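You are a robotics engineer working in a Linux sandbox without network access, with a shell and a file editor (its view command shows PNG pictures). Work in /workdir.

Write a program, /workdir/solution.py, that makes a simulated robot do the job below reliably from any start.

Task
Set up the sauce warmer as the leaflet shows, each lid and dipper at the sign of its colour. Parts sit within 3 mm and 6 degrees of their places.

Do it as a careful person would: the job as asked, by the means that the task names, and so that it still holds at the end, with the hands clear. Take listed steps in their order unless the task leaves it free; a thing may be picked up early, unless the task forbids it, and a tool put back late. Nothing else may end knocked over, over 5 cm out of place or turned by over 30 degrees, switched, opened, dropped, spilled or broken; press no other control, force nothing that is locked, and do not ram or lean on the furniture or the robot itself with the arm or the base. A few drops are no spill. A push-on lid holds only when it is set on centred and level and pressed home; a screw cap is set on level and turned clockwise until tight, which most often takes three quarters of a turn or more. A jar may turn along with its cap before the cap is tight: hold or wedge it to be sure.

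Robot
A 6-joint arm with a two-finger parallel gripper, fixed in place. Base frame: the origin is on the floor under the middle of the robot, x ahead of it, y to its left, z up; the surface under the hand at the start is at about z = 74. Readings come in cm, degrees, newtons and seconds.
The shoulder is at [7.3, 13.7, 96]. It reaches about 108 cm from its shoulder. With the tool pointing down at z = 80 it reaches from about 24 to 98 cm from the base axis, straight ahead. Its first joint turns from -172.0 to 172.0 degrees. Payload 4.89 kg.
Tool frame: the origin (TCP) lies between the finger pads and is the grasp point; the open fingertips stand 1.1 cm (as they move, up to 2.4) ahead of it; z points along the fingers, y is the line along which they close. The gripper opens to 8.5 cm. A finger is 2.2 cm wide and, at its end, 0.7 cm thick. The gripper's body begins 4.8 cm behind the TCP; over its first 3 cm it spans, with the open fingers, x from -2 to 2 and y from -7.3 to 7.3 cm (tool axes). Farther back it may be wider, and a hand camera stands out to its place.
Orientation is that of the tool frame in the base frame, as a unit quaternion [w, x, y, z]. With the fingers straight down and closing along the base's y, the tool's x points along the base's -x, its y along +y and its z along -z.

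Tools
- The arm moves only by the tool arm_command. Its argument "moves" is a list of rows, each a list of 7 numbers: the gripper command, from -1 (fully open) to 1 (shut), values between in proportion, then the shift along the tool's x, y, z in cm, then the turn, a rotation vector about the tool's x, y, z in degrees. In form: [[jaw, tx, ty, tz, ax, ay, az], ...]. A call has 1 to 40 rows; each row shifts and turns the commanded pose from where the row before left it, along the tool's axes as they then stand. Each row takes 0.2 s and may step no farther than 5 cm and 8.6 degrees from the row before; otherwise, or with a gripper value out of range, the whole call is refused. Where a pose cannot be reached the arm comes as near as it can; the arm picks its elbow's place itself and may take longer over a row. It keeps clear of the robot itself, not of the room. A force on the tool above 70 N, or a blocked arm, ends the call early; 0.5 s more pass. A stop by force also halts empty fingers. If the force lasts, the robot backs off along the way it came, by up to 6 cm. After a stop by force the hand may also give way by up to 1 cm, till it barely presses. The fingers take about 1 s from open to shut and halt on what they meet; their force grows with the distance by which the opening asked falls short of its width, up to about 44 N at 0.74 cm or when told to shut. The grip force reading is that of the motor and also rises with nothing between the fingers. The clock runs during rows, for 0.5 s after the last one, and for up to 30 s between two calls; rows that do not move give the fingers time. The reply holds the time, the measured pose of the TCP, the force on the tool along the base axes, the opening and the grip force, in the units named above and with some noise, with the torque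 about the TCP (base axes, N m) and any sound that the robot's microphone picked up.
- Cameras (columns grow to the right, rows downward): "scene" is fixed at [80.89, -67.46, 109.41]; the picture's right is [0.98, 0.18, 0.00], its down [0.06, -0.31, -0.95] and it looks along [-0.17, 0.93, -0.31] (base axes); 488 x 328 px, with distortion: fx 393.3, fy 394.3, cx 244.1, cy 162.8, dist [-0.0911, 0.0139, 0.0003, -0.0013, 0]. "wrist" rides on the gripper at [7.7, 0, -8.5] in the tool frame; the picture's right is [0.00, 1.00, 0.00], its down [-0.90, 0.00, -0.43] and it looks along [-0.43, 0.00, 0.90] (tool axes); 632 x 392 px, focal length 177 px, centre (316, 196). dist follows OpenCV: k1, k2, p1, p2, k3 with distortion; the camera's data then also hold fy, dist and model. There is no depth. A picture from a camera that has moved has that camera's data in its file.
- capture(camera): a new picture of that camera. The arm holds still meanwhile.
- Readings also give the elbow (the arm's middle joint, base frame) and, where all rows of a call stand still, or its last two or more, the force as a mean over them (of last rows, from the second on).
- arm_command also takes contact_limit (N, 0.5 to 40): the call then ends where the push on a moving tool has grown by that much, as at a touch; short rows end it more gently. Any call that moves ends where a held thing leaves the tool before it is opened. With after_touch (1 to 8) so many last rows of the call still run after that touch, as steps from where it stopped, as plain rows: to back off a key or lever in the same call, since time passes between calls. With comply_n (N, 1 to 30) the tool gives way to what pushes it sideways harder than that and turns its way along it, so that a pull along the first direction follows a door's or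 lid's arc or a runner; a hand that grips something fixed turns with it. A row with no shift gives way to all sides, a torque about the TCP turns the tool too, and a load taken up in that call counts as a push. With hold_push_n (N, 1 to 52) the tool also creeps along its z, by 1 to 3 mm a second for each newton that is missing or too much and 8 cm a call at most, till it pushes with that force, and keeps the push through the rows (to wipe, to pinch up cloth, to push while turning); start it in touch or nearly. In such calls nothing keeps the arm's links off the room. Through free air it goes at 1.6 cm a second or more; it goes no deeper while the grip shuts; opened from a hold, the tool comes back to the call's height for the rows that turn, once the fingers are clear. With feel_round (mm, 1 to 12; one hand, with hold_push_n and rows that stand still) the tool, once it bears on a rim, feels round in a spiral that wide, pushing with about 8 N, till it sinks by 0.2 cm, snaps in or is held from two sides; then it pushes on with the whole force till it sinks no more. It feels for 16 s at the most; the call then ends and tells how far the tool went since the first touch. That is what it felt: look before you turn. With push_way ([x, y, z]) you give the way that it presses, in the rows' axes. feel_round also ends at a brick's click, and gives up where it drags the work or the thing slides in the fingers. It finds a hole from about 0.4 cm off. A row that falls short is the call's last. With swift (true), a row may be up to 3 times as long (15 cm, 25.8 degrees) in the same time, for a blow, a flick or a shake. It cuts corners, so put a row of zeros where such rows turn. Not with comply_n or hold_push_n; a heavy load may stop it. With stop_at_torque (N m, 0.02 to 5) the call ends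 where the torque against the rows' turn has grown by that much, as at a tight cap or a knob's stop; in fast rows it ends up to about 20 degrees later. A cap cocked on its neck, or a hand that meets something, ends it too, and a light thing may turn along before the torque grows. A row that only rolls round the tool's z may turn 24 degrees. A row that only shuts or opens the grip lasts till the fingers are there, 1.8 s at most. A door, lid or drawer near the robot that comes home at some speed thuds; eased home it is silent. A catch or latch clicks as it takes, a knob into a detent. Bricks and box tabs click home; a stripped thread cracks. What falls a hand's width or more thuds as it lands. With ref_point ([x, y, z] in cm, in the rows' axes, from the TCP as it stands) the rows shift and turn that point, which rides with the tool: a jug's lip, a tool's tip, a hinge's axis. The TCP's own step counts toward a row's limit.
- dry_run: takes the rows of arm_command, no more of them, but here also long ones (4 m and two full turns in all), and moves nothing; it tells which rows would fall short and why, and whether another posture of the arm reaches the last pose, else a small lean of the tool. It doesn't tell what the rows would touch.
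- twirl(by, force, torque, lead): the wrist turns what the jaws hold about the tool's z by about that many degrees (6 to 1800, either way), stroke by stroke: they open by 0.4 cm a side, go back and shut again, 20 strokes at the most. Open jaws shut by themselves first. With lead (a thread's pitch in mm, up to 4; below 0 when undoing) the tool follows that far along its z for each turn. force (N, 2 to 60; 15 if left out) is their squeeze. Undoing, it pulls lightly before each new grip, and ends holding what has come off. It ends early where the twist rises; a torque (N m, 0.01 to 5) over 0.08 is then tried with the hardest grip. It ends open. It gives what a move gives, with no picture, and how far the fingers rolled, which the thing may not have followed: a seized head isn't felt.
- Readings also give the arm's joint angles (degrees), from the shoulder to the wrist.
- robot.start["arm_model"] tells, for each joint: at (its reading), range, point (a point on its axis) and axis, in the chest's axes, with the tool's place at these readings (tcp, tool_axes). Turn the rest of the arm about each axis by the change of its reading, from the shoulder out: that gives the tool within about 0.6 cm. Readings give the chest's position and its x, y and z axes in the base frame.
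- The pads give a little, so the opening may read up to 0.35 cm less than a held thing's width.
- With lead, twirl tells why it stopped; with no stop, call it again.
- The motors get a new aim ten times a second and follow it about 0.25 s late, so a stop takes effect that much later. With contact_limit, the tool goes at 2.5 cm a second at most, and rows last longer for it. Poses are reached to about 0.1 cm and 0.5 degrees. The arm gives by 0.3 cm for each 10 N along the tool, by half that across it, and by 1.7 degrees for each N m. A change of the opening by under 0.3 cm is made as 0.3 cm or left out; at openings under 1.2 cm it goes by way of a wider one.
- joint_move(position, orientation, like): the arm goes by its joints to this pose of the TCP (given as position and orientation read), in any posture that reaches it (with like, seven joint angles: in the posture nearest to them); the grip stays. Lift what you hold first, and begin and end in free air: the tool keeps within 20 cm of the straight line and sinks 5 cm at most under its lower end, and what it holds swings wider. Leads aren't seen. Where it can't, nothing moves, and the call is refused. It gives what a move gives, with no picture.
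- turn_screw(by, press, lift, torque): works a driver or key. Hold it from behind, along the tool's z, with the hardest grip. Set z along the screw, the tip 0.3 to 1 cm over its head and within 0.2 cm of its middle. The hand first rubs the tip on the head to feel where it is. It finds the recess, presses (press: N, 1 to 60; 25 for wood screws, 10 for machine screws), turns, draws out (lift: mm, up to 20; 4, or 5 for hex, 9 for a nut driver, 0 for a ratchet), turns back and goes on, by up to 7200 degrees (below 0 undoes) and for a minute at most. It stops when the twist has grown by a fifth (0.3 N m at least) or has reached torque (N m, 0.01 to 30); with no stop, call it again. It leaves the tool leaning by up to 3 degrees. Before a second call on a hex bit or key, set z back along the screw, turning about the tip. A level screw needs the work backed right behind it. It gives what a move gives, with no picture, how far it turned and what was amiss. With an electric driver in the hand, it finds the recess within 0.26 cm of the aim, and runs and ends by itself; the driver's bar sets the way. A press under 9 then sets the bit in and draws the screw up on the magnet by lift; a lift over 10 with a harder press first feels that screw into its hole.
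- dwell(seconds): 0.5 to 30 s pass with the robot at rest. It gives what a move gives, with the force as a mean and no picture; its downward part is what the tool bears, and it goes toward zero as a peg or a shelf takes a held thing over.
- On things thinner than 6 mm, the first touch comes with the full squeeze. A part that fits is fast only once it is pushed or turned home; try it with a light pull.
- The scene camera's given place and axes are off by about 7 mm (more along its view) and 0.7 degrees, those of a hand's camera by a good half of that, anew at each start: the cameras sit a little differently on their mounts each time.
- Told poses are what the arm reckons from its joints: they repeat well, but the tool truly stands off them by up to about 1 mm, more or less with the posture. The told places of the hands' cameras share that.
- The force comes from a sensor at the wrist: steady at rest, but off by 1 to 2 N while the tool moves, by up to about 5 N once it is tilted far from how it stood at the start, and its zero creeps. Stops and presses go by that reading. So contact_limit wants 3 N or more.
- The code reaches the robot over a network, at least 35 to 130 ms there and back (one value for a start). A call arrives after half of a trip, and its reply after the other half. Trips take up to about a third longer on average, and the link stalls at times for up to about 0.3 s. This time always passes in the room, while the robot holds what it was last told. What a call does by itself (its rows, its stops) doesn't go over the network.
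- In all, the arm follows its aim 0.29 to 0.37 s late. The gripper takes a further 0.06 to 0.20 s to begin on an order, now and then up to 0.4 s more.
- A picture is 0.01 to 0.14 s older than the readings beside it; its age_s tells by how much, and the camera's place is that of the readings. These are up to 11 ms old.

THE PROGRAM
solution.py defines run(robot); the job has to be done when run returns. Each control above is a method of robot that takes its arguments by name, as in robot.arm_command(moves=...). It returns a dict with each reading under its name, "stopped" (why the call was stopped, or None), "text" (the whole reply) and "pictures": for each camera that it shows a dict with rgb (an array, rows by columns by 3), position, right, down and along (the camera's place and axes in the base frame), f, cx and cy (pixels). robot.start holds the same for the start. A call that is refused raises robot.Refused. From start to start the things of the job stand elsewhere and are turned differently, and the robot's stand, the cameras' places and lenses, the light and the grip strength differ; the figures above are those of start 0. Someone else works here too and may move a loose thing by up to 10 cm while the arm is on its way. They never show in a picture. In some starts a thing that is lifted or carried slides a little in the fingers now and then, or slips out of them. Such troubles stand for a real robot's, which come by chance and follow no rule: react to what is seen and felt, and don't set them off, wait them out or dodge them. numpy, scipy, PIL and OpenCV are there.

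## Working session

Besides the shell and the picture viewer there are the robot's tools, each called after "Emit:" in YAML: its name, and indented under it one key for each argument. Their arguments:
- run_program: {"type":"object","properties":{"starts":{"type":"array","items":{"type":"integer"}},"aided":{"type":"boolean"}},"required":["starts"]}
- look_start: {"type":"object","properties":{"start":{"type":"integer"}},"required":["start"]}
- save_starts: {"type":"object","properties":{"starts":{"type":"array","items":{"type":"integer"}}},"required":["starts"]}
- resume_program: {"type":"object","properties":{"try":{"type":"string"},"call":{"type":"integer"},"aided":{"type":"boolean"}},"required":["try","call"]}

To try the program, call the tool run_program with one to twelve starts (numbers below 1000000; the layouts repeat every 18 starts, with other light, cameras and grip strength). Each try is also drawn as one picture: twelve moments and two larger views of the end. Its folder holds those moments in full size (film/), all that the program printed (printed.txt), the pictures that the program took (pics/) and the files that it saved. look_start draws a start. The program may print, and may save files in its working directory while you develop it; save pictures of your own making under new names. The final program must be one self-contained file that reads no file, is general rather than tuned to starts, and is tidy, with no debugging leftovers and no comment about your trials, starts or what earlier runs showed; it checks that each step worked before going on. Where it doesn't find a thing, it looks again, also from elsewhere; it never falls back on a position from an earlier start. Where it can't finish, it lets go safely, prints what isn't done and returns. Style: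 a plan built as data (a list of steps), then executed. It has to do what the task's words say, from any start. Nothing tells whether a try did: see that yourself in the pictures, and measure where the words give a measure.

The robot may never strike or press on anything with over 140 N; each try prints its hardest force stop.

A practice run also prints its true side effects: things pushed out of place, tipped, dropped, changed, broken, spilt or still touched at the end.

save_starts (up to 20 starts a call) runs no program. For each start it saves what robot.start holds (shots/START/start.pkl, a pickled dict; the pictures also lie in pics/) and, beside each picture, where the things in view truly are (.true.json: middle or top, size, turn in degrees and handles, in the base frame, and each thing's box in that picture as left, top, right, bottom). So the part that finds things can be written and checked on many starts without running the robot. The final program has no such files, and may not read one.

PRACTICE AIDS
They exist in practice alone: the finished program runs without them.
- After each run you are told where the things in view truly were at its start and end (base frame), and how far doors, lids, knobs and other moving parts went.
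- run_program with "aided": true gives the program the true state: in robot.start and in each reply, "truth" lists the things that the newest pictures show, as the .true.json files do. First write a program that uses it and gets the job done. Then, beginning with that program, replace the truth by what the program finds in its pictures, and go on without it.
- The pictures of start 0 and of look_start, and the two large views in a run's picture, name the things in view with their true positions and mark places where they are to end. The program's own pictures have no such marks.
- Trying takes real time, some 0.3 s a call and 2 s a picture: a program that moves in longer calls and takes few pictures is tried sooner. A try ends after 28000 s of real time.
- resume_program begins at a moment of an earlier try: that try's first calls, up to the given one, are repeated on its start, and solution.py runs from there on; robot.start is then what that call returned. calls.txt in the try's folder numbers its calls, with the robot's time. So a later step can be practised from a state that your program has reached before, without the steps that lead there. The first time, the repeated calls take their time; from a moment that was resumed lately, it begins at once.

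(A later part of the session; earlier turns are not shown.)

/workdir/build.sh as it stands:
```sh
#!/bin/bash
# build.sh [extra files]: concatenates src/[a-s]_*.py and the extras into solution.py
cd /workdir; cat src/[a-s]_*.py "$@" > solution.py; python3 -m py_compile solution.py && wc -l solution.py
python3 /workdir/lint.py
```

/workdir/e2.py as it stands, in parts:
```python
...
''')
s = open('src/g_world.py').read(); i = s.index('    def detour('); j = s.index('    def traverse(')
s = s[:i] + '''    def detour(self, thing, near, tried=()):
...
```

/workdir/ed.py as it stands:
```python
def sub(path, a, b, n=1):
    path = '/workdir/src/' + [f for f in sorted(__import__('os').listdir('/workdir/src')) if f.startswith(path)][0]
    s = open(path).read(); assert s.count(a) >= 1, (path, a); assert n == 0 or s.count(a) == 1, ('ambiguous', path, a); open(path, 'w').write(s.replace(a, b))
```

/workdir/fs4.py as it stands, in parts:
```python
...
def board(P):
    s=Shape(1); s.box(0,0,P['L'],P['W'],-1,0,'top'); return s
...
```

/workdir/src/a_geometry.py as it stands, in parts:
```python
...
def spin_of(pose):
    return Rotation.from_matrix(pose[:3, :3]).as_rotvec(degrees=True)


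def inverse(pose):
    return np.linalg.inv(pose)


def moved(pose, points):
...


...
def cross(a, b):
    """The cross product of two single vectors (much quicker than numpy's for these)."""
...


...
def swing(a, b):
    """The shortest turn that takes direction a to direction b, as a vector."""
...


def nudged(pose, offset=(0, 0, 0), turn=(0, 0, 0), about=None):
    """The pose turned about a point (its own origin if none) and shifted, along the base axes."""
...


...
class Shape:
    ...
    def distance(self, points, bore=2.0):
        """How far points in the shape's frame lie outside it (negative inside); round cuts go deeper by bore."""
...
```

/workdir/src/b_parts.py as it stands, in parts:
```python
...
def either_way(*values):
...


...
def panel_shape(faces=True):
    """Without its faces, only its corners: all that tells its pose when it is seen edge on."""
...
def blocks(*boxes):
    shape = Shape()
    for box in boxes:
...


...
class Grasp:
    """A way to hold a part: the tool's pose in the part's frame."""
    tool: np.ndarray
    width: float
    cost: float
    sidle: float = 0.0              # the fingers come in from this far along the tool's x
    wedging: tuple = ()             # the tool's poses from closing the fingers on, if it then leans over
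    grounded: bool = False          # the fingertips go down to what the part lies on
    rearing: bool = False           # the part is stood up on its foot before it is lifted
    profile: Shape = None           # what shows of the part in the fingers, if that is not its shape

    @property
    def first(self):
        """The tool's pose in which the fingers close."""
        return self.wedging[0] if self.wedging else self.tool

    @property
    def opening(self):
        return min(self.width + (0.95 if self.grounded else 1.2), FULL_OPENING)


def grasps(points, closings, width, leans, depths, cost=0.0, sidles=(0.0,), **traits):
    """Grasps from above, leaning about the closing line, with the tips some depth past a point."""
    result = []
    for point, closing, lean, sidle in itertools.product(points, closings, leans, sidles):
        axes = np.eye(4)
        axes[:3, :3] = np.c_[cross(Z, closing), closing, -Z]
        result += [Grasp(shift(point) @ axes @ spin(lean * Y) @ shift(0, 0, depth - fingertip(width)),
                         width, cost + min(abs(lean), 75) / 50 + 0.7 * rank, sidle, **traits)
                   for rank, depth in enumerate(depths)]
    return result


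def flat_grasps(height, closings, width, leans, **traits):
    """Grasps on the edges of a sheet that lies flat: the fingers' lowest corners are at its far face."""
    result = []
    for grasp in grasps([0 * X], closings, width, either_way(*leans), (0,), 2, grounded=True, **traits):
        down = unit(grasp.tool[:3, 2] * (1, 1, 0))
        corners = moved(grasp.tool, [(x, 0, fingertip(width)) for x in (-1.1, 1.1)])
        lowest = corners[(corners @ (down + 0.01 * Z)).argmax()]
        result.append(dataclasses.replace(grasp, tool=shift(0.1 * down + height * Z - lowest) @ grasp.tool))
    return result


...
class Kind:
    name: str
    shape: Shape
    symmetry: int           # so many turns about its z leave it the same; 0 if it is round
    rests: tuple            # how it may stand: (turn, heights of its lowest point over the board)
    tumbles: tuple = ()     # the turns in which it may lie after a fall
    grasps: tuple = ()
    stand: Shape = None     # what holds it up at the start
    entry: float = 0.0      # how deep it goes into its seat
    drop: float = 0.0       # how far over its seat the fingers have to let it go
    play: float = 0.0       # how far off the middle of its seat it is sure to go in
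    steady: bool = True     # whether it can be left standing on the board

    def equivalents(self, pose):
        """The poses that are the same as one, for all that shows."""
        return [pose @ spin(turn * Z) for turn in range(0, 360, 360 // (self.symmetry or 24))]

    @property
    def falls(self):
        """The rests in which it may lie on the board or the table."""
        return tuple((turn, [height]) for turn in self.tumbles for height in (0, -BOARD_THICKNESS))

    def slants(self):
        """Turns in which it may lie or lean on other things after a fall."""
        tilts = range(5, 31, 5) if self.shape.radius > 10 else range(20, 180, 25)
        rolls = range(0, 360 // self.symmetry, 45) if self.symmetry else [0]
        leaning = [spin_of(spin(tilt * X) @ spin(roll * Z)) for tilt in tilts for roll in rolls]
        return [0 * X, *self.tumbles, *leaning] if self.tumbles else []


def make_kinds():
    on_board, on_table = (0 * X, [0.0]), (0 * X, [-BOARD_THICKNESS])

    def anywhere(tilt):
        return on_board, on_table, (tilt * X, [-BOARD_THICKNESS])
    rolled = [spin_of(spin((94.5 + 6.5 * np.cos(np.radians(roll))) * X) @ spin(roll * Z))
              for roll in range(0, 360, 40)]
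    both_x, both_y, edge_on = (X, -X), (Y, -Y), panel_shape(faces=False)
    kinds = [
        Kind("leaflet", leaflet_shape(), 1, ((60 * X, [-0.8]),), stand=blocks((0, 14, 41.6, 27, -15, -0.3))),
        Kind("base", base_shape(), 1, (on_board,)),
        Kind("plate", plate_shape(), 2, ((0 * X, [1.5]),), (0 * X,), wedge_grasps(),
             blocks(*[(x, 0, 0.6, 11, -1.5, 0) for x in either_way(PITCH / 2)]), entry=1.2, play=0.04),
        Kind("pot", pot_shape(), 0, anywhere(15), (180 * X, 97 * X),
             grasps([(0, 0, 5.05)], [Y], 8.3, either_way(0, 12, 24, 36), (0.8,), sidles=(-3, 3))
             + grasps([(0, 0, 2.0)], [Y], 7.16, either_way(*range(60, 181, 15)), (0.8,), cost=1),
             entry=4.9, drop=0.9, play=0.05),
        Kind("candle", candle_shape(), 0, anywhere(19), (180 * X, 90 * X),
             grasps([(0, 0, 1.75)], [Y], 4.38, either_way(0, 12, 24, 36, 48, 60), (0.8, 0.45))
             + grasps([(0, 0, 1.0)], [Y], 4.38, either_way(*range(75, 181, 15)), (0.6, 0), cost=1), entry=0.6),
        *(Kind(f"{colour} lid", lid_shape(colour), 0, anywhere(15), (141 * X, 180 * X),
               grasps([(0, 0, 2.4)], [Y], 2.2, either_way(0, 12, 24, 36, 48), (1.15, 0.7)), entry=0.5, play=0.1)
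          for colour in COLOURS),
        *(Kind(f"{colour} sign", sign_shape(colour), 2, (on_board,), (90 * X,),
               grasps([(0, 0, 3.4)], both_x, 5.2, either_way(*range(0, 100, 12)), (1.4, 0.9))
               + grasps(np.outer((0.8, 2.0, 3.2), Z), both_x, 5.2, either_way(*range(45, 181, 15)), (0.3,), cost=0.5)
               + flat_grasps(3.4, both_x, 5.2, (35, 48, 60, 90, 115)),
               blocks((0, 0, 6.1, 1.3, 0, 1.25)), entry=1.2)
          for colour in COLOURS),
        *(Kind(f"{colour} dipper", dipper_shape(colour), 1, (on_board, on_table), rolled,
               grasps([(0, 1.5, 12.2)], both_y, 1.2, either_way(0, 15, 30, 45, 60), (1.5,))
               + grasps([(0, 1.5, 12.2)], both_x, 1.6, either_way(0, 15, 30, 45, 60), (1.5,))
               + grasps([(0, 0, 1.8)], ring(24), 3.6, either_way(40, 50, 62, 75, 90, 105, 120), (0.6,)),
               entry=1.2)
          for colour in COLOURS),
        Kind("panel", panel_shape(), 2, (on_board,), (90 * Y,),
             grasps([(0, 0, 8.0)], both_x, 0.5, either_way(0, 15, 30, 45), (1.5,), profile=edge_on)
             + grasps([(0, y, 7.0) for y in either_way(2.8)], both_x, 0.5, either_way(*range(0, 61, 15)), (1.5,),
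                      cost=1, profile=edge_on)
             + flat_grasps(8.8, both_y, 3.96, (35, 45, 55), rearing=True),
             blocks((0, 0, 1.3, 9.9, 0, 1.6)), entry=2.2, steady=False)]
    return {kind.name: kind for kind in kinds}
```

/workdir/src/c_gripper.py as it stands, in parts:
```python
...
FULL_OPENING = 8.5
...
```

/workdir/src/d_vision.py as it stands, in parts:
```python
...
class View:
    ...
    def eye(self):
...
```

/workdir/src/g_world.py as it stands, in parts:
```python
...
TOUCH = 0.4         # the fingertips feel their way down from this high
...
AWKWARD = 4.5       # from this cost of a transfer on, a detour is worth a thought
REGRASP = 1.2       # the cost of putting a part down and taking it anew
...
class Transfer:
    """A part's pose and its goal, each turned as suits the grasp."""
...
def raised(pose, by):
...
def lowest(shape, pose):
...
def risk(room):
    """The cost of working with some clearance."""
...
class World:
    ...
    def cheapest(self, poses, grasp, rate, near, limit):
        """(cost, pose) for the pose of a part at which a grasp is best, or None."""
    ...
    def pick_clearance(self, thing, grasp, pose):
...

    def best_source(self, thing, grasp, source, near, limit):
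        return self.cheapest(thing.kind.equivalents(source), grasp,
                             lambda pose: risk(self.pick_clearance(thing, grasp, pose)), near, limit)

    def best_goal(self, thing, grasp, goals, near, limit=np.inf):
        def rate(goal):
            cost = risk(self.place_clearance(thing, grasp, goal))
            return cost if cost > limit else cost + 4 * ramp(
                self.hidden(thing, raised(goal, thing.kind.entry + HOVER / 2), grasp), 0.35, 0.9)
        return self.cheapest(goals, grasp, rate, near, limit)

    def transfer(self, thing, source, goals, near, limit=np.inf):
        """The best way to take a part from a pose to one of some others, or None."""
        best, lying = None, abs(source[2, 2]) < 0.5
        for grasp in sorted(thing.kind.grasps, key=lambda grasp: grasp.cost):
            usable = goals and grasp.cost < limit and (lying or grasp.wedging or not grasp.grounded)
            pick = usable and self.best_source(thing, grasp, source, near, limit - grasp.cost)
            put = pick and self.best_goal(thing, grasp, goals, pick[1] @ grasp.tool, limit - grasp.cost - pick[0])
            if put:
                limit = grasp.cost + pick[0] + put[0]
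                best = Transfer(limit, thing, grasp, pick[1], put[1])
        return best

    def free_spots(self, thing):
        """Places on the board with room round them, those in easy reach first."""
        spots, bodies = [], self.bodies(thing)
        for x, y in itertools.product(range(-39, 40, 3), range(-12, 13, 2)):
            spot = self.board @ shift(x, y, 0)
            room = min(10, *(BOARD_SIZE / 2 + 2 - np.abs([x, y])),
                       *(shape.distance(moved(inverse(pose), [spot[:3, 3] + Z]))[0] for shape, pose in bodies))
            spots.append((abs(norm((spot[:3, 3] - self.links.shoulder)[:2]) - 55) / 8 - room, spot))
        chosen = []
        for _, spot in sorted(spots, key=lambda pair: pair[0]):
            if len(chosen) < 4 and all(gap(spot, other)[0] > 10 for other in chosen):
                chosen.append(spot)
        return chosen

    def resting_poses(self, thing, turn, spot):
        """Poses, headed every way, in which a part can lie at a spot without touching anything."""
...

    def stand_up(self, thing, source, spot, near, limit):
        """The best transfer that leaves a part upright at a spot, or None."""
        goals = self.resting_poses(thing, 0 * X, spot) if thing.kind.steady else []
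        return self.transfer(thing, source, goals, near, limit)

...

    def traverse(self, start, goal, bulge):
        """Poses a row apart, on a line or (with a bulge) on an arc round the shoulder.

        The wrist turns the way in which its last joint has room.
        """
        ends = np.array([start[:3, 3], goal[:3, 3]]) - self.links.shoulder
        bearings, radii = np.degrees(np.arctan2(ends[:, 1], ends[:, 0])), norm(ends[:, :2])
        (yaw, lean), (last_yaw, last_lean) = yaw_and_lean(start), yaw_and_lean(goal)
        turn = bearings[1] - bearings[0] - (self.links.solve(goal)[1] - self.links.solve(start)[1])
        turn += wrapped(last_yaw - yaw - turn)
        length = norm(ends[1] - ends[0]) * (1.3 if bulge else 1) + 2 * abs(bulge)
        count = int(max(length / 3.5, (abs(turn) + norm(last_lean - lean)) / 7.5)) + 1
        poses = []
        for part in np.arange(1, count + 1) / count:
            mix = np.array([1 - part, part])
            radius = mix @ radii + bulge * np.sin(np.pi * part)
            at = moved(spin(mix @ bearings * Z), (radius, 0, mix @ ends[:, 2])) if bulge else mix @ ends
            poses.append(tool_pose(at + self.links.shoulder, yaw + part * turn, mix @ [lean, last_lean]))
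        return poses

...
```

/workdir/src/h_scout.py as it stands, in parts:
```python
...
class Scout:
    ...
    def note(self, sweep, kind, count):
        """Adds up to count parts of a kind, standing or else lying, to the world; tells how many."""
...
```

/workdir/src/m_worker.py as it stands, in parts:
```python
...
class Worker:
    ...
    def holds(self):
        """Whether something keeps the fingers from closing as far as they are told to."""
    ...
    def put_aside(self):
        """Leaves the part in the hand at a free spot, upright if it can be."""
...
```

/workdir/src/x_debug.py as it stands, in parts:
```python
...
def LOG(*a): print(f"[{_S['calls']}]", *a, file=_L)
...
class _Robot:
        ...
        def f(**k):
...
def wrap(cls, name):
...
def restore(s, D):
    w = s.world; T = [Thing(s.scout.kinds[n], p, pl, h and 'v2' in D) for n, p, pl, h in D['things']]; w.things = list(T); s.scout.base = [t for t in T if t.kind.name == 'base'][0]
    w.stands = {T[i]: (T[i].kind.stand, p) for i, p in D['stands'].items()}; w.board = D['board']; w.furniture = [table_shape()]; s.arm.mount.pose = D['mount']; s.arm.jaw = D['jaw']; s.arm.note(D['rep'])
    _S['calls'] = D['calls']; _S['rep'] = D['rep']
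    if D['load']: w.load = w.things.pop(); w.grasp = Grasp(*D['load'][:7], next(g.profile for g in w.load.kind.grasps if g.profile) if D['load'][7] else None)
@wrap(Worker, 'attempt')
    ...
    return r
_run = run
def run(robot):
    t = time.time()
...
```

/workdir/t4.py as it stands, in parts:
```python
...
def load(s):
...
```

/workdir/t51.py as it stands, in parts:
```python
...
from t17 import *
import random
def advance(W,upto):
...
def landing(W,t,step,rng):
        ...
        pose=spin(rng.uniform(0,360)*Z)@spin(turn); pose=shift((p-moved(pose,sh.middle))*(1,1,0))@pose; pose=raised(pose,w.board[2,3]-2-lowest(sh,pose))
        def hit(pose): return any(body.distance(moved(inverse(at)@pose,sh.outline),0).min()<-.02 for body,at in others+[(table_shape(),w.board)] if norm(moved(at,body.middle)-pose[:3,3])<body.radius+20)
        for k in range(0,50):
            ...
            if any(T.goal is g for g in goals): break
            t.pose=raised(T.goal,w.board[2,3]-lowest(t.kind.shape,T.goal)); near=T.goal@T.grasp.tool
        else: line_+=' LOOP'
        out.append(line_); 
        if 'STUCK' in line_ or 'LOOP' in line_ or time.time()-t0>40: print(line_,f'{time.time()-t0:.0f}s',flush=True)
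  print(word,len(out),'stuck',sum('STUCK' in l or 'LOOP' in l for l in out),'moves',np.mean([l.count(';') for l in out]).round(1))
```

```bash
cd /workdir && pkill -f t51.py; sleep 1; pkill -f t51.py; python3 - <<'E'
from ed import sub
sub('b_', '''    """Grasps from above, leaning about the closing line, with the tips some depth past a point."""
    result = []
    for point, closing, lean, sidle in itertools.product(points, closings, leans, sidles):
        axes = np.eye(4)
        axes[:3, :3] = np.c_[cross(Z, closing), closing, -Z]
''', '''    """Grasps from above, leaning about the closing line, with the tips some depth past a point."""
    result = []
    for point, closing, lean, sidle in itertools.product(points, closings, leans, sidles):
        axes, along = np.eye(4), -Y if closing[2] else -Z
        axes[:3, :3] = np.c_[cross(closing, along), closing, along]
''')
sub('b_', '''def flat_grasps(''', '''def all_round(points, closings, width, depth, leans=range(-180, 180, 20)):
    """Grasps that only serve to get a part out of an awkward place."""
    return grasps(points, closings, width, leans, (depth,), cost=1.5, makeshift=True)


def flat_grasps(''')
sub('b_', '''    profile: Shape = None  ''', '''    makeshift: bool = False         # it is not sure enough to put the part into its seat
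    profile: Shape = None  ''')
sub('b_', '''    steady: bool = True     # whether it can be left standing on the board
''', '''    steady: tuple = (0,)    # the tilts at which it can be let go on the board, to end up standing
''')
sub('b_', "both_x, both_y, edge_on = (X, -X), (Y, -Y), panel_shape(faces=False)", "both_x, both_y, both_z, edge_on = (X, -X), (Y, -Y), (Z, -Z), panel_shape(faces=False)")
sub('b_', '''either_way(*range(60, 181, 15)), (0.8,), cost=1),
             entry=4.9, drop=0.9, play=0.05),''', '''either_way(*range(60, 181, 15)), (0.8,), cost=1)
             + all_round([(0, 2.6, 2.6)], both_z, 5.2, 0.8, [0])
             + all_round([(0, 3.8, 5.05)], both_y, 0.74, 0.8, either_way(0, 25, 50)),
             entry=4.9, drop=0.9, play=0.05),''')
sub('b_', '''(0.6, 0), cost=1), entry=0.6),''', '''(0.6, 0), cost=1)
             + all_round([(0, 1.2, 1.1)], both_z, 2.18, 0.6, [0]), entry=0.6),''')
sub('b_', '''(1.15, 0.7)), entry=0.5, play=0.1)
''', '''(1.15, 0.7))
               + all_round([(0, 0, 2.2)], [Y], 2.2, 0.6, either_way(60, 75, 90, 105))
               + all_round([(0, 0, 0.65)], [Y], 8.2, 0.8, either_way(*range(45, 136, 10)))
               + all_round([(0, 2.7, 0.4)], both_z, 0.8, 0.5, [0]), entry=0.5, play=0.1, steady=(0, 30, 55))
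''')
sub('b_', '''(35, 48, 60, 90, 115)),
''', '''(35, 48, 60, 90, 115))
               + all_round([(0, 0, 2.2)], both_z, 4.38, 0.3)
               + all_round([(0, 0, 2.2)], both_y, 0.5, -0.8, range(-180, 180, 30)),
''')
sub('b_', '''(40, 50, 62, 75, 90, 105, 120), (0.6,)),
''', '''(40, 50, 62, 75, 90, 105, 120), (0.6,))
               + all_round([(0, -0.4, 1.5)], both_z, 3.0, 0.5)
               + all_round([(0, 1.5, 5.5), (0, 1.5, 8)], both_x, 0.98, 0.5, either_way(60, 90, 120))
               + all_round([(0, 1.5, 12)], both_x, 1.6, 0.3, either_way(75, 90, 110, 130))
               + all_round([(0, 1.5, 12)], both_y, 1.2, 0.3, either_way(75, 90, 110, 130)),
''')
sub('b_', '''(35, 45, 55), rearing=True),
             blocks((0, 0, 1.3, 9.9, 0, 1.6)), entry=2.2, steady=False)]''', '''(35, 45, 55), rearing=True)
             + all_round([(0, 0, 4.2)], both_x, 0.5, -2.8, range(-180, 180, 30)),
             blocks((0, 0, 1.3, 9.9, 0, 1.6)), entry=2.2, steady=())]''')
s=open('src/g_world.py').read()
i=s.index('    def transfer(self'); j=s.index('    def free_spots')
s=s[:i]+'''    def transfer(self, thing, source, goals, near, limit=np.inf, grasps=None):
        """The best way to take a part from a pose to one of some others, or None."""
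        best, lying = None, abs(source[2, 2]) < 0.5
        grasps = [grasp for grasp in thing.kind.grasps if not grasp.makeshift] if grasps is None else grasps
        for grasp in sorted(grasps, key=lambda grasp: grasp.cost):
            usable = goals and grasp.cost < limit and (lying or grasp.wedging or not grasp.grounded)
            pick = usable and self.best_source(thing, grasp, source, near, limit - grasp.cost)
            put = pick and self.best_goal(thing, grasp, goals, pick[1] @ grasp.tool, limit - grasp.cost - pick[0])
            if put:
                limit = grasp.cost + pick[0] + put[0]
                best = Transfer(limit, thing, grasp, pick[1], put[1])
        return best

'''+s[j:]
i=s.index('    def stand_up(self'); j=s.index('    def traverse')
s=s[:i]+'''    def stand_up(self, thing, source, spot, near, limit, grasps=None):
        """The best transfer that leaves a part upright at a spot, or None."""
        transfers = (self.transfer(thing, source, self.resting_poses(thing, tilt * X, spot), near, limit, grasps)
                     for tilt in thing.kind.steady)
        return next(filter(None, transfers), None)

    def lying_poses(self, thing, spot):
        """Poses in which a fallen part can be laid at a spot; one that can roll stays rolled as it is."""
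        turns = [spin_of(thing.pose)] if thing.kind.symmetry == 1 else thing.kind.tumbles
        return [pose for turn in turns if thing.pose[2, 2] < 0.9 for pose in self.resting_poses(thing, turn, spot)]

    def next_move(self, things, goals, near):
        """The transfer of one of some parts to a goal or, if that is awkward, to a free spot; or None.

        There the part is stood up or, if it has fallen, only laid as suits the grasp after that.
        A way by several moves costs what the worst of them does.
        """
        best, limit, stops = None, np.inf, []
        for thing in things:
            if transfer := self.transfer(thing, thing.pose, goals, near, limit):
                best, limit = transfer, transfer.cost
        for thing in things if limit > AWKWARD else []:
            clear = [grasp for grasp in thing.kind.grasps if self.best_source(thing, grasp, thing.pose, near, limit)]
            stops += [(thing, clear, spot) for spot in self.free_spots(thing) if clear]
        for thing, clear, spot in stops:
            if transfer := self.stand_up(thing, thing.pose, spot, near, limit - REGRASP, clear):
                upright = nudged(transfer.goal, turn=swing(transfer.goal[:3, 2], Z))
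                then = self.transfer(thing, upright, goals, near)
                cost = max(transfer.cost, then.cost if then else 2 * AWKWARD) + REGRASP
                best, limit = (transfer, cost) if cost < limit else (best, limit)
        for rank, (thing, clear, spot) in enumerate(stops):
            for rest in self.lying_poses(thing, spot) if limit > 2 * AWKWARD or not rank else []:
                most = limit - 2 * REGRASP
                rests = [raised(pose, 2 * TOUCH) for pose in thing.kind.equivalents(rest)]
                transfer = self.transfer(thing, thing.pose, rests, near, most, clear)
                if then := transfer and (self.transfer(thing, rest, goals, near, most)
                                         or self.stand_up(thing, rest, spot, near, most)):
                    best, limit = transfer, max(transfer.cost, then.cost) + 2 * REGRASP
        return best

'''+s[j:]
open('src/g_world.py','w').write(s)
sub('x_', "w.grasp = Grasp(*D['load'][:7], next(g.profile for g in w.load.kind.grasps if g.profile) if D['load'][7] else None)", "w.grasp = Grasp(*D['load'][:7], profile=next(g.profile for g in w.load.kind.grasps if g.profile) if D['load'][7] else None)")
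s=open('t51.py').read()
s=s.replace('''        def hit(pose): return any(body.distance(moved(inverse(at)@pose,sh.outline),0).min()<-.02 for''','''        def hit(pose): return any(min(body.distance(moved(inverse(at)@pose,sh.outline),0).min(),sh.distance(moved(inverse(pose)@at,body.outline),0).min(),body.distance(moved(inverse(at)@pose,sh.outline*.9+.1*sh.middle),0).min())<-.02 for''')
s=s.replace("t.pose=raised(T.goal,w.board[2,3]-lowest(t.kind.shape,T.goal));","P=T.goal if T.goal[2,2]<.5 else nudged(T.goal,turn=swing(T.goal[:3,2],Z)); t.pose=raised(P,w.board[2,3]-lowest(t.kind.shape,P));")
s=s.replace("or time.time()-t0>40","or time.time()-t0>60 or os.environ.get('V')").replace("import random","import os")
open('t51.py','w').write(s)
E
./build.sh; time python3 t16.py runs/038_start29/state332.pkl | head -4 & V=1 timeout 250 python3 t51.py lid 4 2 4 10; wait
```

```text
2063 solution.py
long lines: []
green dipper*  cost 5.7 w3.0 lean 8/9 clr 0.4/1.9 hid 0.00 cam [-0. -8.] route 30 18 h 11/18 3.7s 0.2s
green dipper*  cost 4.0 w3.6 lean 48/50 clr 1.6/0.8 hid 0.00 cam [ 7. -9.] route 22 23 h 3/5 15.0s 0.1s
green dipper   cost 0.3 w1.2 lean 0/0 clr 3.0/3.0 hid 0.00 cam [-8.  0.] route 19 28 h 11/19 0.0s 0.3s
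red dipper     cost 0.3 w1.6 lean 0/0 clr 3.0/3.0 hid 0.00 cam [0. 8.] route 13 20 h 9/13 0.0s 0.2s
2.0 [18.4 -4.5  1.5] t180: STUCK 97s
2.1 [17.8 -0.6  1.5] t180: STUCK 49s
2.2 [12.7 -6.9  1.5] t180: STUCK 86s
2.3 [24.7 -1.2  1.5] t180: STUCK 2s
real	0m23.189s
user	0m21.543s
sys	0m1.371s
```

```bash
cd /workdir && python3 - <<'E'
from ed import sub
sub('b_', "-Y if closing[2] else -Z", "-X if closing[2] else -Z")
sub('b_', "(180 * X, 97 * X)", "(180 * Y, -97 * Y)")
sub('b_', "(180 * X, 90 * X)", "(180 * Y, -90 * Y)")
sub('b_', "(141 * X, 180 * X)", "(-141 * Y, 180 * Y)")
sub('b_', "[(0, 2.6, 2.6)]", "[(2.6, 0, 2.6)]")
sub('b_', "[(0, 1.2, 1.1)]", "[(1.2, 0, 1.1)]")
sub('b_', "[(0, 2.7, 0.4)]", "[(2.7, 0, 0.4)]")
sub('b_', "all_round([(0, 3.8, 5.05)], both_y, 0.74", "all_round([(3.8, 0, 5.05)], both_x, 0.74")
sub('g_', "self.resting_poses(thing, tilt * X, spot)", "self.resting_poses(thing, -tilt * Y, spot)")
sub('g_', '''                rests = [raised(pose, 2 * TOUCH) for pose in thing.kind.equivalents(rest)]
                transfer = self.transfer(thing, thing.pose, rests, near, most, clear)
''', '''                transfer = self.transfer(thing, thing.pose, [raised(rest, 2 * TOUCH)], near, most, clear)
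''')
E
./build.sh; (V=1 timeout 280 python3 t51.py pot 4 2 4 10 > v/s1.txt; V=1 timeout 200 python3 t51.py candle 3 2 4 10 >> v/s1.txt )& V=1 timeout 480 python3 t51.py lid 4 2 4 10; wait; cat v/s1.txt
```

```text
2062 solution.py
long lines: []
2.0 [18.4 -4.5  1.5] t180: STUCK 105s
2.1 [17.8 -0.6  1.5] t180: STUCK 46s
2.2 [17.5  5.   3.8] t141: w0.8 c3.9 t55; w2.2 c0.6 t0; 12s
2.3 [18.9 -1.6  1.5] t180: STUCK 71s
4.0 [18.9 -1.3  1.4] t180: STUCK 67s
4.1 [40.1 -7.1  1.5] t180: w8.2 c6.9 t55; w2.2 c0.6 t0; 22s
4.2 [23.8 -1.6  2. ] t141: w0.8 c4.3 t55; w2.2 c0.6 t0; 15s
4.3 [24.  -2.4  1.5] t180: STUCK 2s
10.0 [17.1 -2.7  1.5] t180: STUCK 2s
10.1 [4.3 1.2 3.3] t180: STUCK 2s
10.2 [4.2 6.7 3.3] t180: STUCK 2s
10.3 [18.6 -3.   1.5] t180: STUCK 2s
lid 12 stuck 9 moves 0.5
2.0 [-11.4 -14.    2.5] t180: w7.16 c4.2 t97; w8.3 c2.7 t0; w8.3 c0.1 t0; 28s
2.1 [-23.3 -10.    2.5] t180: w7.16 c4.2 t97; w8.3 c2.9 t0; w8.3 c0.0 t0; 27s
2.2 [-11.3  -7.4   4.4] t97: w5.2 c2.1 t97; w8.3 c2.9 t0; w8.3 c0.1 t0; 17s
2.3 [-19.8   6.4   4.4] t0: w8.3 c0.3 t0; 0s
4.0 [-10.6  -5.9   2.5] t0: w8.3 c0.1 t0; 0s
4.1 [-18.5  -4.1   4.6] t97: w5.2 c2.3 t97; w8.3 c2.8 t0; w8.3 c0.0 t0; 55s
4.2 [-26.8   8.1   4.4] t97: w8.3 c2.7 t0; w8.3 c0.1 t0; 3s
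4.3 [-30.6   9.9   2.5] t180: w7.16 c4.2 t97; w8.3 c3.7 t0; w8.3 c0.0 t0; 48s
10.0 [-18.9  -7.    4.4] t97: w8.3 c2.9 t0; w8.3 c0.2 t0; 3s
10.1 [-31.3   9.5   2.5] t180: w7.16 c4.2 t97; w8.3 c3.6 t0; w8.3 c0.3 t0; 44s
10.2 [-23.   -3.8   4.4] t97: w8.3 c2.8 t0; w8.3 c0.2 t0; 3s
10.3 [-23.4  -0.    4.4] t97: w5.2 c2.5 t97; w8.3 c3.0 t0; w8.3 c0.2 t0; 36s
pot 12 stuck 0 moves 2.4
```

```bash
cd /workdir && python3 - <<'E'
from ed import sub
sub('b_', "def all_round(points, closings, width, depth, leans=range(-180, 180, 20)):", "def all_round(points, closings, width, depth, leans=range(-180, 180, 20), sidles=(0.0,)):")
sub('b_', "return grasps(points, closings, width, leans, (depth,), cost=1.5, makeshift=True)", "return grasps(points, closings, width, leans, (depth,), 1.5, sidles, makeshift=True)")
sub('b_', '''either_way(*range(45, 136, 10)))
''', '''either_way(*range(45, 136, 15)))
               + all_round([(0, 0, 0.65)], [Y], 8.2, 0.8, either_way(150, 165, 180), (-3, 3))
''')
E
./build.sh; cat v/s1.txt | tail -3; (V=1 timeout 400 python3 t51.py candle 3 2 4 10 > v/s1.txt 2>&1; V=1 timeout 150 python3 t51.py panel 4 2 4 10 >> v/s1.txt 2>&1 )& V=1 timeout 400 python3 t51.py lid 4 2 4 10; wait; cat v/s1.txt
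```

```text
2063 solution.py
long lines: []
10.2 [-23.   -3.8   4.4] t97: w8.3 c2.8 t0; w8.3 c0.2 t0; 3s
10.3 [-23.4  -0.    4.4] t97: w5.2 c2.5 t97; w8.3 c3.0 t0; w8.3 c0.2 t0; 36s
pot 12 stuck 0 moves 2.4
2.0 [18.4 -4.5  1.5] t180: STUCK 388s
2.0 [ 23.7 -15.4   1. ] t180: w4.38 c5.6 t90; w4.38 c3.8 t0; w4.38 c1.1 t0; 349s
2.1 [12.5 -6.3  2.9] t0: w4.38 c1.2 t0; 1s
2.2 [11.7 -6.1  2.9] t0: w4.38 c1.2 t0; 1s
2.0 [18.6 10.2  2. ] t90: STUCK 1s
2.1 [-2.2  4.9  2. ] t90: w3.96 c10.3 t0; 1s
2.2 [19.   8.5  2. ] t90: STUCK 0s
2.3 [18.8 13.4  2. ] t90: STUCK 1s
4.0 [19.3 13.9  2. ] t90: STUCK 1s
4.1 [19.9  2.1  2. ] t90: STUCK 1s
4.2 [0.3 4.6 2. ] t90: STUCK 1s
4.3 [-9.3 -3.6  2. ] t90: w3.96 c7.0 t0; 3s
10.0 [17.4 14.9  2. ] t90: STUCK 1s
10.1 [13.5 15.4  2. ] t90: STUCK 1s
10.2 [-8.3 -1.8  2.1] t90: STUCK 1s
10.3 [19.8 -1.6  2. ] t90: STUCK 1s
panel 12 stuck 10 moves 0.2
```

```bash
cd /workdir && python3 - <<'E'
from ed import sub
sub('b_', "leans=range(-180, 180, 20), sidles=(0.0,)):", "leans=range(-180, 180, 20), **traits):")
sub('b_', "(depth,), 1.5, sidles, makeshift=True)", "(depth,), 1.5, makeshift=True, **traits)")
sub('b_', "either_way(150, 165, 180), (-3, 3))", "either_way(150, 165, 180), sidles=(-3, 3))")
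sub('b_', "(180 * Y, -97 * Y)", "(-97 * Y, 180 * Y)")
sub('b_', "(180 * Y, -90 * Y)", "(-90 * Y, 180 * Y)")
sub('b_', "all_round([(0, 0, 2.2)], both_z, 4.38, 0.3)", "all_round([(0, 0, 2.2)], both_z, 4.38, 0.3, either_way(90), grounded=True)")
sub('b_', '''             + all_round([(0, 0, 4.2)], both_x''', '''             + all_round([(0, y, 4.0) for y in either_way(3.3)], both_z, 7.98, 0.3, (0, 180), grounded=True)
             + all_round([(0, 0, 4.2)], both_x''')
sub('b_', "# the turns in which it may lie after a fall", "# the turns in which it may lie after a fall, the handiest first")
s=open('src/g_world.py').read()
i=s.index('    def best_source(self'); j=s.index('    def best_goal')
s=s[:i]+'''    def picks(self, thing, source, near, makeshifts=True):
        """For each grasp that may serve, a function that gives best_source under a limit."""
'''*0+'''    def best_source(self, thing, grasp, source, near, limit):
        if grasp.grounded and not grasp.wedging and abs(source[2, 2]) > 0.5:
            return None
        return self.cheapest(thing.kind.equivalents(source), grasp,
                             lambda pose: risk(self.pick_clearance(thing, grasp, pose)), near, limit)

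'''+s[j:]
i=s.index('    def transfer(self'); j=s.index('    def free_spots')
s=s[:i]+'''    def transfer(self, thing, source, goals, near, limit=np.inf, picks=None, makeshifts=False):
        """The best way to take a part from a pose to one of some others, or None.

        If the grasps that are clear there are known, picks gives the best source for each.
        """
        best = None
        for grasp in sorted(picks or thing.kind.grasps, key=lambda grasp: grasp.cost):
            usable = goals and grasp.cost < limit and (makeshifts or not grasp.makeshift)
            pick = usable and (picks[grasp] if picks else self.best_source(thing, grasp, source, near, limit - grasp.cost))
            put = pick and self.best_goal(thing, grasp, goals, pick[1] @ grasp.tool, limit - grasp.cost - pick[0])
            if put:
                limit = grasp.cost + pick[0] + put[0]
                best = Transfer(limit, thing, grasp, pick[1], put[1])
        return best

'''+s[j:]
i=s.index('    def stand_up(self'); j=s.index('    def traverse')
s=s[:i]+'''    def stand_up(self, thing, source, spot, near, limit, picks=None):
        """The best transfer that leaves a part upright at a spot, or None."""
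        goals = (self.resting_poses(thing, -tilt * Y, spot) for tilt in thing.kind.steady)
        return next(filter(None, (self.transfer(thing, source, some, near, limit, picks, True) for some in goals)), None)

    def lying_poses(self, thing, spot):
        """Poses in which a fallen part can be laid at a spot; one that can roll stays rolled as it is."""
        turn = spin_of(thing.pose) if thing.kind.symmetry == 1 else thing.kind.tumbles[0]
        return self.resting_poses(thing, turn, spot) if thing.pose[2, 2] < 0.9 else []

    def next_move(self, things, goals, near):
        """The transfer of one of some parts to a goal or, if that is awkward, to a free spot; or None.

        There the part is stood up or, if it has fallen, only laid as suits the grasp after that.
        A way by several moves costs what the worst of them does.
        """
        best, limit, stops = None, np.inf, []
        for thing in things:
            if transfer := self.transfer(thing, thing.pose, goals, near, limit):
                best, limit = transfer, transfer.cost
        for thing in things if limit > AWKWARD else []:
            picks = {grasp: pick for grasp in thing.kind.grasps
                     if (pick := self.best_source(thing, grasp, thing.pose, near, limit))}
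            stops += [(thing, picks, spot) for spot in self.free_spots(thing) if picks]
        for thing, picks, spot in stops:
            if transfer := self.stand_up(thing, thing.pose, spot, near, limit - REGRASP, picks):
                upright = nudged(transfer.goal, turn=swing(transfer.goal[:3, 2], Z))
                then = self.transfer(thing, upright, goals, near)
                cost = max(transfer.cost, then.cost if then else 2 * AWKWARD) + REGRASP
                best, limit = (transfer, cost) if cost < limit else (best, limit)
        for rank, (thing, picks, spot) in enumerate(stops):
            for rest in self.lying_poses(thing, spot) if limit > 2 * AWKWARD or not rank else []:
                most = limit - 2 * REGRASP
                transfer = self.transfer(thing, thing.pose, [raised(rest, 2 * TOUCH)], near, most, picks, True)
                if then := transfer and (self.transfer(thing, rest, goals, near, most)
                                         or self.stand_up(thing, rest, spot, near, most)):
                    best, limit = transfer, max(transfer.cost, then.cost) + 2 * REGRASP
        return best

'''+s[j:]
open('src/g_world.py','w').write(s)
E
./build.sh;  (V=1 timeout 300 python3 t51.py candle 3 2 4 10 > v/s1.txt 2>&1; V=1 timeout 200 python3 t51.py panel 4 2 4 10 >> v/s1.txt 2>&1 )& V=1 timeout 400 python3 t51.py lid 4 2 4 10; wait; cat v/s1.txt
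```

```text
2068 solution.py
long lines: [1415, 1448]
2.0 [18.4 -4.5  1.5] t180: w8.2 c4.1 t141; w0.8 c3.5 t55; w2.2 c0.6 t0; 35s
2.1 [17.8 -0.6  1.5] t180: w8.2 c4.6 t141; w0.8 c3.3 t55; w2.2 c0.6 t0; 44s
2.2 [17.5  5.   3.8] t141: w0.8 c3.9 t55; w2.2 c0.6 t0; 6s
2.3 [18.9 -1.6  1.5] t180: w8.2 c5.2 t141; w0.8 c3.3 t55; w2.2 c0.6 t0; 34s
4.0 [18.9 -1.3  1.4] t180: w8.2 c5.0 t141; w0.8 c3.3 t55; w2.2 c0.6 t0; 48s
4.1 [40.1 -7.1  1.5] t180: w8.2 c3.8 t141; w0.8 c3.3 t55; w2.2 c0.6 t0; 28s
4.2 [23.8 -1.6  2. ] t141: w0.8 c4.3 t55; w2.2 c0.6 t0; 8s
4.3 [24.  -2.4  1.5] t180: w8.2 c7.6 t141; w0.8 c3.3 t55; w2.2 c0.6 t0; 35s
10.0 [17.1 -2.7  1.5] t180: w8.2 c7.7 t141; w8.2 c3.3 t141; w0.8 c3.4 t55; w2.2 c0.6 t0; 24s
10.1 [4.3 1.2 3.3] t180: STUCK 7s
10.2 [4.2 6.7 3.3] t180: STUCK 8s
10.3 [18.6 -3.   1.5] t180: w8.2 c7.7 t141; w0.8 c3.8 t55; w2.2 c0.6 t0; 21s
lid 12 stuck 2 moves 2.4
2.0 [ 23.7 -15.4   2.1] t90: w2.18 c3.8 t90; w4.38 c3.7 t0; w4.38 c1.1 t0; 73s
2.1 [12.5 -6.3  2.9] t0: w4.38 c1.2 t0; 1s
2.2 [11.7 -6.1  2.9] t0: w4.38 c1.2 t0; 1s
4.0 [15.4 -1.7  2.9] t180: w4.38 c5.6 t90; w4.38 c4.3 t0; w4.38 c1.1 t0; 52s
4.1 [ 14.2 -11.5   1. ] t0: w4.38 c1.2 t0; 1s
4.2 [-16.1  -5.9   2.1] t90: w2.18 c1.7 t90; w4.38 c3.2 t0; w4.38 c1.2 t0; 66s
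10.0 [ -6.  -10.7   1. ] t0: w4.38 c1.8 t0; 2s
10.1 [3.9 1.5 1. ] t0: STUCK 15s
2.0 [18.6 10.2  2. ] t90: STUCK 2s
2.1 [-2.2  4.9  2. ] t90: w7.98 c7.1 t90; w3.96 c5.9 t0; 6s
2.2 [19.   8.5  2. ] t90: w7.98 c7.3 t90; w3.96 c5.8 t0; 4s
2.3 [18.8 13.4  2. ] t90: w7.98 c3.6 t90; w3.96 c5.8 t0; 6s
4.0 [19.3 13.9  2. ] t90: STUCK 1s
4.1 [19.9  2.1  2. ] t90: w7.98 c5.1 t90; w3.96 c5.8 t0; 5s
4.2 [0.3 4.6 2. ] t90: STUCK 1s
4.3 [-9.3 -3.6  2. ] t90: w3.96 c7.0 t0; 3s
10.0 [17.4 14.9  2. ] t90: w7.98 c7.3 t90; w3.96 c6.0 t0; 3s
10.1 [13.5 15.4  2. ] t90: w7.98 c3.3 t90; w3.96 c6.0 t0; 3s
10.2 [-8.3 -1.8  2.1] t90: w7.98 c4.1 t90; w3.96 c6.2 t0; 4s
10.3 [19.8 -1.6  2. ] t90: w7.98 c5.9 t90; w3.96 c6.0 t0; 4s
panel 12 stuck 3 moves 1.4
```

```bash
cd /workdir && python3 - <<'E'
from ed import sub
sub('g_', '''            usable = goals and grasp.cost < limit and (makeshifts or not grasp.makeshift)
            pick = usable and (picks[grasp] if picks else self.best_source(thing, grasp, source, near, limit - grasp.cost))
''', '''            if not goals or grasp.cost >= limit or grasp.makeshift > makeshifts:
                continue
            pick = picks[grasp] if picks else self.best_source(thing, grasp, source, near, limit - grasp.cost)
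''')
sub('g_', '''        goals = (self.resting_poses(thing, -tilt * Y, spot) for tilt in thing.kind.steady)
        return next(filter(None, (self.transfer(thing, source, some, near, limit, picks, True) for some in goals)), None)
''', '''        for tilt in thing.kind.steady:
            goals = self.resting_poses(thing, -tilt * Y, spot)
            if transfer := self.transfer(thing, source, goals, near, limit, picks, makeshifts=True):
                return transfer
        return None
''')
s=open('src/x_debug.py').read()
s=s.replace('''_run = run
''','''import json
_INJ = json.load(open('/workdir/inject.txt')) if os.path.exists('/workdir/inject.txt') else None
if _INJ:
    _S.update(tried=set(), quit=set(), per=collections.Counter())
    @wrap(Worker, 'undone')
    def _(f, s):
        bad = set(_S['quit'])
        for st in s.plan:
            if bad & set(st.onto): bad.add(st.name)
        return [st for st in f(s) if st.name not in bad and not any(w in st.name for w in _INJ['skip'])]
    @wrap(Worker, 'recover')
    def _(f, s, tr):
        if tr:
            _S['per'][_S['step']] += 3 if 'no grasp' in str(tr) or 'any more' in str(tr) else 1
            if _S['per'][_S['step']] > 5:
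                LOG(' QUIT', _S['step'], tr); _S['quit'].add(_S['step']); _S['step'] = ''
                if s.world.load and s.holds(): s.put_aside()
                for t in s.world.things: t.lost = False
                return
        return f(s, tr)
    @wrap(Worker, 'insert')
    def _(f, s, step):
        if 'rng' not in _S: _S['rng'] = np.random.default_rng(int(1000 * abs(s.world.board[0, 3])) + _INJ.get('seed', 0))
        _S['drop'] = step.name not in _S['tried'] and _S['rng'].random() < _INJ['p'].get(step.kind.split()[-1], 0); _S['tried'].add(step.name)
        try: return f(s, step)
        finally: _S['drop'] = False
    @wrap(Arm, 'follow')
    def _(f, s, poses, **k):
        if not _S.get('drop'): return f(s, poses, **k)
        _S['drop'] = False; n = max(2, int(len(poses) * _S['rng'].uniform(*_INJ.get('at', (.15, 1.05))))); poses = (poses + poses[-1:] * 9)[:n + 2]
        if len(poses) > 30: f(s, poses[:-20]); poses = poses[-20:]
        rows = s.rows(poses + poses[-1:] * 3); wide = max(1 - 2 * (s.opening + 1.5) / FULL_OPENING, -1)
        for r in rows[-7:]: r[0] = wide
        s.note(s.robot.arm_command(moves=rows)); LOG(' INJECT', _S['step'], moved(inverse(_S['W'].world.board), s.pose[:3, 3]).round(1))
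        f(s, [s.pose] * 2); s.stopped = 'test drop'; return False
_run = run
''')
open('src/x_debug.py','w').write(s)
E
echo '{"p":{"candle":1,"panel":1},"skip":["plate","pot","lid","dipper","sign"],"seed":0}' > inject.txt; echo 40 > maxtrouble.txt; ./build.sh src/x_debug.py; timeout 200 python3 t22.py 0 5 & timeout 300 python3 t17.py 0 5 14; wait
```

```text
2227 solution.py
long lines: []
== 0
yellow dipper* cost 2.0 w3.6 lean 3/3 clr 1.4/2.1 hid 0.00 cam [-2. -8.] route 21 29 h 13/18 10.2s 0.3s
yellow dipper* cost 3.2 w3.6 lean 48/40 clr 1.5/0.9 hid 0.00 cam [-7. -9.] route 11 19 h 3/5 6.3s 0.1s
== 5
0 51s []  |panel 0.68 [-0.25  0.24  0.21] t0/0 y0
== 14
green lid      cost 5.1 w2.2 lean 48/48 clr 1.3/0.9 hid 0.08 cam [-3. 11.] route 20 22 h 16/18 2.4s 0.4s
5 33s [] 
```

Emit:
run_program:
  starts: [1,6]
  aided: true

```text
start 1: the program crashed; ended at 482 s after 243 calls; force stops 0; side effects: cw candle2 on the floor; picture: runs/039_start1/film.png
truly, at the start (base frame, cm): warmer base middle [45.5, -23.5, 77.0], turned -90.0 degrees; warming candle middle [32.9, -21.4, 76.1], turned 179.0 degrees; sauce pot middle [27.0, 17.4, 77.6], turned 14.0 degrees; yellow knob lid middle [39.9, -65.7, 76.6], turned 138.0 degrees; yellow dipper middle [64.1, -53.0, 75.9], turned -90.0 degrees; yellow dhal sign middle [26.5, -52.5, 77.2], turned -90.0 degrees; warming candle middle [20.5, -7.5, 75.7], turned -27.0 degrees; sauce pot middle [38.4, 19.7, 77.6], turned -81.0 degrees; green knob lid middle [52.8, -65.7, 76.6], turned 45.0 degrees; green dipper middle [38.7, -49.5, 82.0], turned -6.0 degrees; green chutney sign middle [32.0, -52.5, 77.2], turned -90.0 degrees; warming candle middle [22.7, -35.2, 76.1], turned -114.0 degrees; sauce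 pot middle [54.9, 22.3, 77.2], turned 48.0 degrees; red knob lid middle [26.3, -68.8, 76.3], turned -72.0 degrees; red dipper middle [45.4, -52.5, 82.0], turned -90.0 degrees; red sambal sign middle [26.5, -43.5, 77.2], turned -90.0 degrees
truly, at the end (base frame, cm): warmer base middle [45.5, -23.5, 77.0], turned -90.0 degrees; warming candle middle [44.5, -14.4, 77.9], turned 141.0 degrees; sauce pot middle [27.0, 17.4, 77.6], turned 14.0 degrees; yellow knob lid middle [39.9, -65.7, 76.6], turned 138.0 degrees; yellow dipper middle [64.1, -53.0, 75.9], turned -90.0 degrees; yellow dhal sign middle [26.5, -52.5, 77.2], turned -90.0 degrees; warming candle middle [20.5, -7.5, 75.7], turned -27.0 degrees; sauce pot middle [38.4, 19.7, 77.6], turned -81.0 degrees; green knob lid middle [52.8, -65.7, 76.6], turned 45.0 degrees; green dipper middle [38.7, -49.5, 82.0], turned -6.0 degrees; green chutney sign middle [32.0, -52.5, 77.2], turned -90.0 degrees; sauce pot middle [54.9, 22.3, 77.2], turned 48.0 degrees; red knob lid middle [26.3, -68.8, 76.3], turned -72.0 degrees; red dipper middle [45.4, -52.5, 82.0], turned -90.0 degrees; red sambal sign middle [26.5, -43.5, 77.2], turned -90.0 degrees; end panel middle [37.0, -44.3, 79.6], turned -90.0 degrees
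    worker.build()
    ~~~~~~~~~~~~^^
  File "solution.py", line 2008, in build
    self.recover(trouble)
    ~~~~~~~~~~~~^^^^^^^^^
  File "solution.py", line 2107, in <lambda>
    f = getattr(cls, name); setattr(cls, name, lambda s, *a, **k: g(f, s, *a, **k))
                                                                  ~^^^^^^^^^^^^^^^
  File "solution.py", line 2204, in _
    return f(s, tr)
  File "solution.py", line 2107, in <lambda>
    f = getattr(cls, name); setattr(cls, name, lambda s, *a, **k: g(f, s, *a, **k))
                                                                  ~^^^^^^^^^^^^^^^
  File "solution.py", line 2169, in _
    return f(s, tr)
  File "solution.py", line 1995, in recover
    self.find(load)
    ~~~~~~~~~^^^^^^
  File "solution.py", line 1983, in find
    self.scout.find_again(thing, [self.scout.base.pose @ place for place in places])
    ~~~~~~~~~~~~~~~~~~~~~^^^^^^^^^^^^^^^^^^^^^^^^^^^^^^^^^^^^^^^^^^^^^^^^^^^^^^^^^^^
  File "solution.py", line 2107, in <lambda>
    f = getattr(cls, name); setattr(cls, name, lambda s, *a, **k: g(f, s, *a, **k))
                                                                  ~^^^^^^^^^^^^^^^
  File "solution.py", line 2175, in _
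    b = t.middle; r = f(s, t, *a); LOG('  found again', t.kind.name, moved(inverse(s.world.board), b).round(1), '->', moved(inverse(s.world.board), t.middle).round(1), f'tilt {angle_between(t.pose[:3,2],Z):.0f}'); return r
                      ~^^^^^^^^^^
  File "solution.py", line 1700, in find_again
    for candidate in self.candidates(thing, self.sweep_round(thing, views, 1.5 * spread + 6, 0.25), seats)[:2]:
                     ~~~~~~~~~~~~~~~^^^^^^^^^^^^^^^^^^^^^^^^^^^^^^^^^^^^^^^^^^^^^^^^^^^^^^^^^^^^^^^^^^^^^^
  File "solution.py", line 1667, in candidates
    found += search(sweep, kind, rests, 2, others, twins, along)
             ~~~~~~^^^^^^^^^^^^^^^^^^^^^^^^^^^^^^^^^^^^^^^^^^^^^
  File "solution.py", line 2182, in search
    t = time.process_time(); r = _search(sweep, kind, rests, count, *a, **k)
                                 ~~~~~~~^^^^^^^^^^^^^^^^^^^^^^^^^^^^^^^^^^^^
  File "solution.py", line 1055, in search
    lies = [lie for height in heights for lie in ways_to_lie(kind, turn, height)]
                                                 ~~~~~~~~~~~^^^^^^^^^^^^^^^^^^^^
  File "solution.py", line 1008, in ways_to_lie
    spot = next(iter(shape.colours_at(pose).values())).mean(0)
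           ~~~~^^^^^^^^^^^^^^^^^^^^^^^^^^^^^^^^^^^^^^^
StopIteration

start 6: the program crashed; ended at 490 s after 245 calls; force stops 0; side effects: none; picture: runs/039_start6/film.png
truly, at the start (base frame, cm): warmer base middle [58.2, 12.1, 77.0], turned -45.0 degrees; warming candle middle [36.5, 3.9, 76.1], turned 75.0 degrees; sauce pot middle [13.8, 25.8, 77.6], turned 147.0 degrees; yellow knob lid middle [81.0, -19.9, 76.6], turned -45.0 degrees; yellow dipper middle [87.3, -3.3, 82.0], turned 131.0 degrees; yellow dhal sign middle [65.3, -21.9, 77.2], turned -45.0 degrees; warming candle middle [46.9, -4.7, 76.1], turned 26.0 degrees; sauce pot middle [22.7, 40.7, 77.3], turned -90.0 degrees; green knob lid middle [91.4, -11.5, 76.6], turned 32.0 degrees; green dipper middle [73.5, -13.6, 82.0], turned -45.0 degrees; green chutney sign middle [69.2, -18.0, 77.2], turned -45.0 degrees; warming candle middle [48.6, 3.7, 76.1], turned 151.0 degrees; sauce pot middle [34.5, 48.4, 77.6], turned -29.0 degrees; red knob lid middle [74.6, -36.1, 76.2], turned 165.0 degrees; red dipper middle [78.6, -8.5, 82.0], turned -45.0 degrees; red sambal sign middle [58.9, -15.5, 77.2], turned -45.0 degrees
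truly, at the end (base frame, cm): warmer base middle [58.2, 12.1, 77.0], turned -45.0 degrees; warming candle middle [42.5, 4.5, 76.1], turned 80.0 degrees; sauce pot middle [13.8, 25.8, 77.6], turned 147.0 degrees; yellow knob lid middle [81.0, -19.9, 76.6], turned -45.0 degrees; yellow dipper middle [87.3, -3.3, 82.0], turned 131.0 degrees; yellow dhal sign middle [65.3, -21.9, 77.2], turned -45.0 degrees; warming candle middle [49.4, 5.4, 78.3], turned 33.0 degrees; sauce pot middle [22.7, 40.7, 77.3], turned -90.0 degrees; green knob lid middle [91.4, -11.5, 76.6], turned 32.0 degrees; green dipper middle [73.5, -13.6, 82.0], turned -45.0 degrees; green chutney sign middle [69.2, -18.0, 77.2], turned -45.0 degrees; warming candle middle [48.4, 3.6, 76.1], turned 150.0 degrees; sauce pot middle [34.5, 48.4, 77.6], turned -29.0 degrees; red knob lid middle [74.6, -36.1, 76.2], turned 165.0 degrees; red dipper middle [78.6, -8.5, 82.0], turned -45.0 degrees; red sambal sign middle [58.9, -15.5, 77.2], turned -45.0 degrees
    worker.build()
    ~~~~~~~~~~~~^^
  File "solution.py", line 2008, in build
    self.recover(trouble)
    ~~~~~~~~~~~~^^^^^^^^^
  File "solution.py", line 2107, in <lambda>
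    f = getattr(cls, name); setattr(cls, name, lambda s, *a, **k: g(f, s, *a, **k))
                                                                  ~^^^^^^^^^^^^^^^
  File "solution.py", line 2204, in _
    return f(s, tr)
  File "solution.py", line 2107, in <lambda>
    f = getattr(cls, name); setattr(cls, name, lambda s, *a, **k: g(f, s, *a, **k))
                                                                  ~^^^^^^^^^^^^^^^
  File "solution.py", line 2169, in _
    return f(s, tr)
  File "solution.py", line 1995, in recover
    self.find(load)
    ~~~~~~~~~^^^^^^
  File "solution.py", line 1983, in find
    self.scout.find_again(thing, [self.scout.base.pose @ place for place in places])
    ~~~~~~~~~~~~~~~~~~~~~^^^^^^^^^^^^^^^^^^^^^^^^^^^^^^^^^^^^^^^^^^^^^^^^^^^^^^^^^^^
  File "solution.py", line 2107, in <lambda>
    f = getattr(cls, name); setattr(cls, name, lambda s, *a, **k: g(f, s, *a, **k))
                                                                  ~^^^^^^^^^^^^^^^
  File "solution.py", line 2175, in _
    b = t.middle; r = f(s, t, *a); LOG('  found again', t.kind.name, moved(inverse(s.world.board), b).round(1), '->', moved(inverse(s.world.board), t.middle).round(1), f'tilt {angle_between(t.pose[:3,2],Z):.0f}'); return r
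                      ~^^^^^^^^^^
  File "solution.py", line 1700, in find_again
    for candidate in self.candidates(thing, self.sweep_round(thing, views, 1.5 * spread + 6, 0.25), seats)[:2]:
                     ~~~~~~~~~~~~~~~^^^^^^^^^^^^^^^^^^^^^^^^^^^^^^^^^^^^^^^^^^^^^^^^^^^^^^^^^^^^^^^^^^^^^^
  File "solution.py", line 1667, in candidates
    found += search(sweep, kind, rests, 2, others, twins, along)
             ~~~~~~^^^^^^^^^^^^^^^^^^^^^^^^^^^^^^^^^^^^^^^^^^^^^
  File "solution.py", line 2182, in search
    t = time.process_time(); r = _search(sweep, kind, rests, count, *a, **k)
                                 ~~~~~~~^^^^^^^^^^^^^^^^^^^^^^^^^^^^^^^^^^^^
  File "solution.py", line 1055, in search
    lies = [lie for height in heights for lie in ways_to_lie(kind, turn, height)]
                                                 ~~~~~~~~~~~^^^^^^^^^^^^^^^^^^^^
  File "solution.py", line 1008, in ways_to_lie
    spot = next(iter(shape.colours_at(pose).values())).mean(0)
           ~~~~^^^^^^^^^^^^^^^^^^^^^^^^^^^^^^^^^^^^^^^
StopIteration
```

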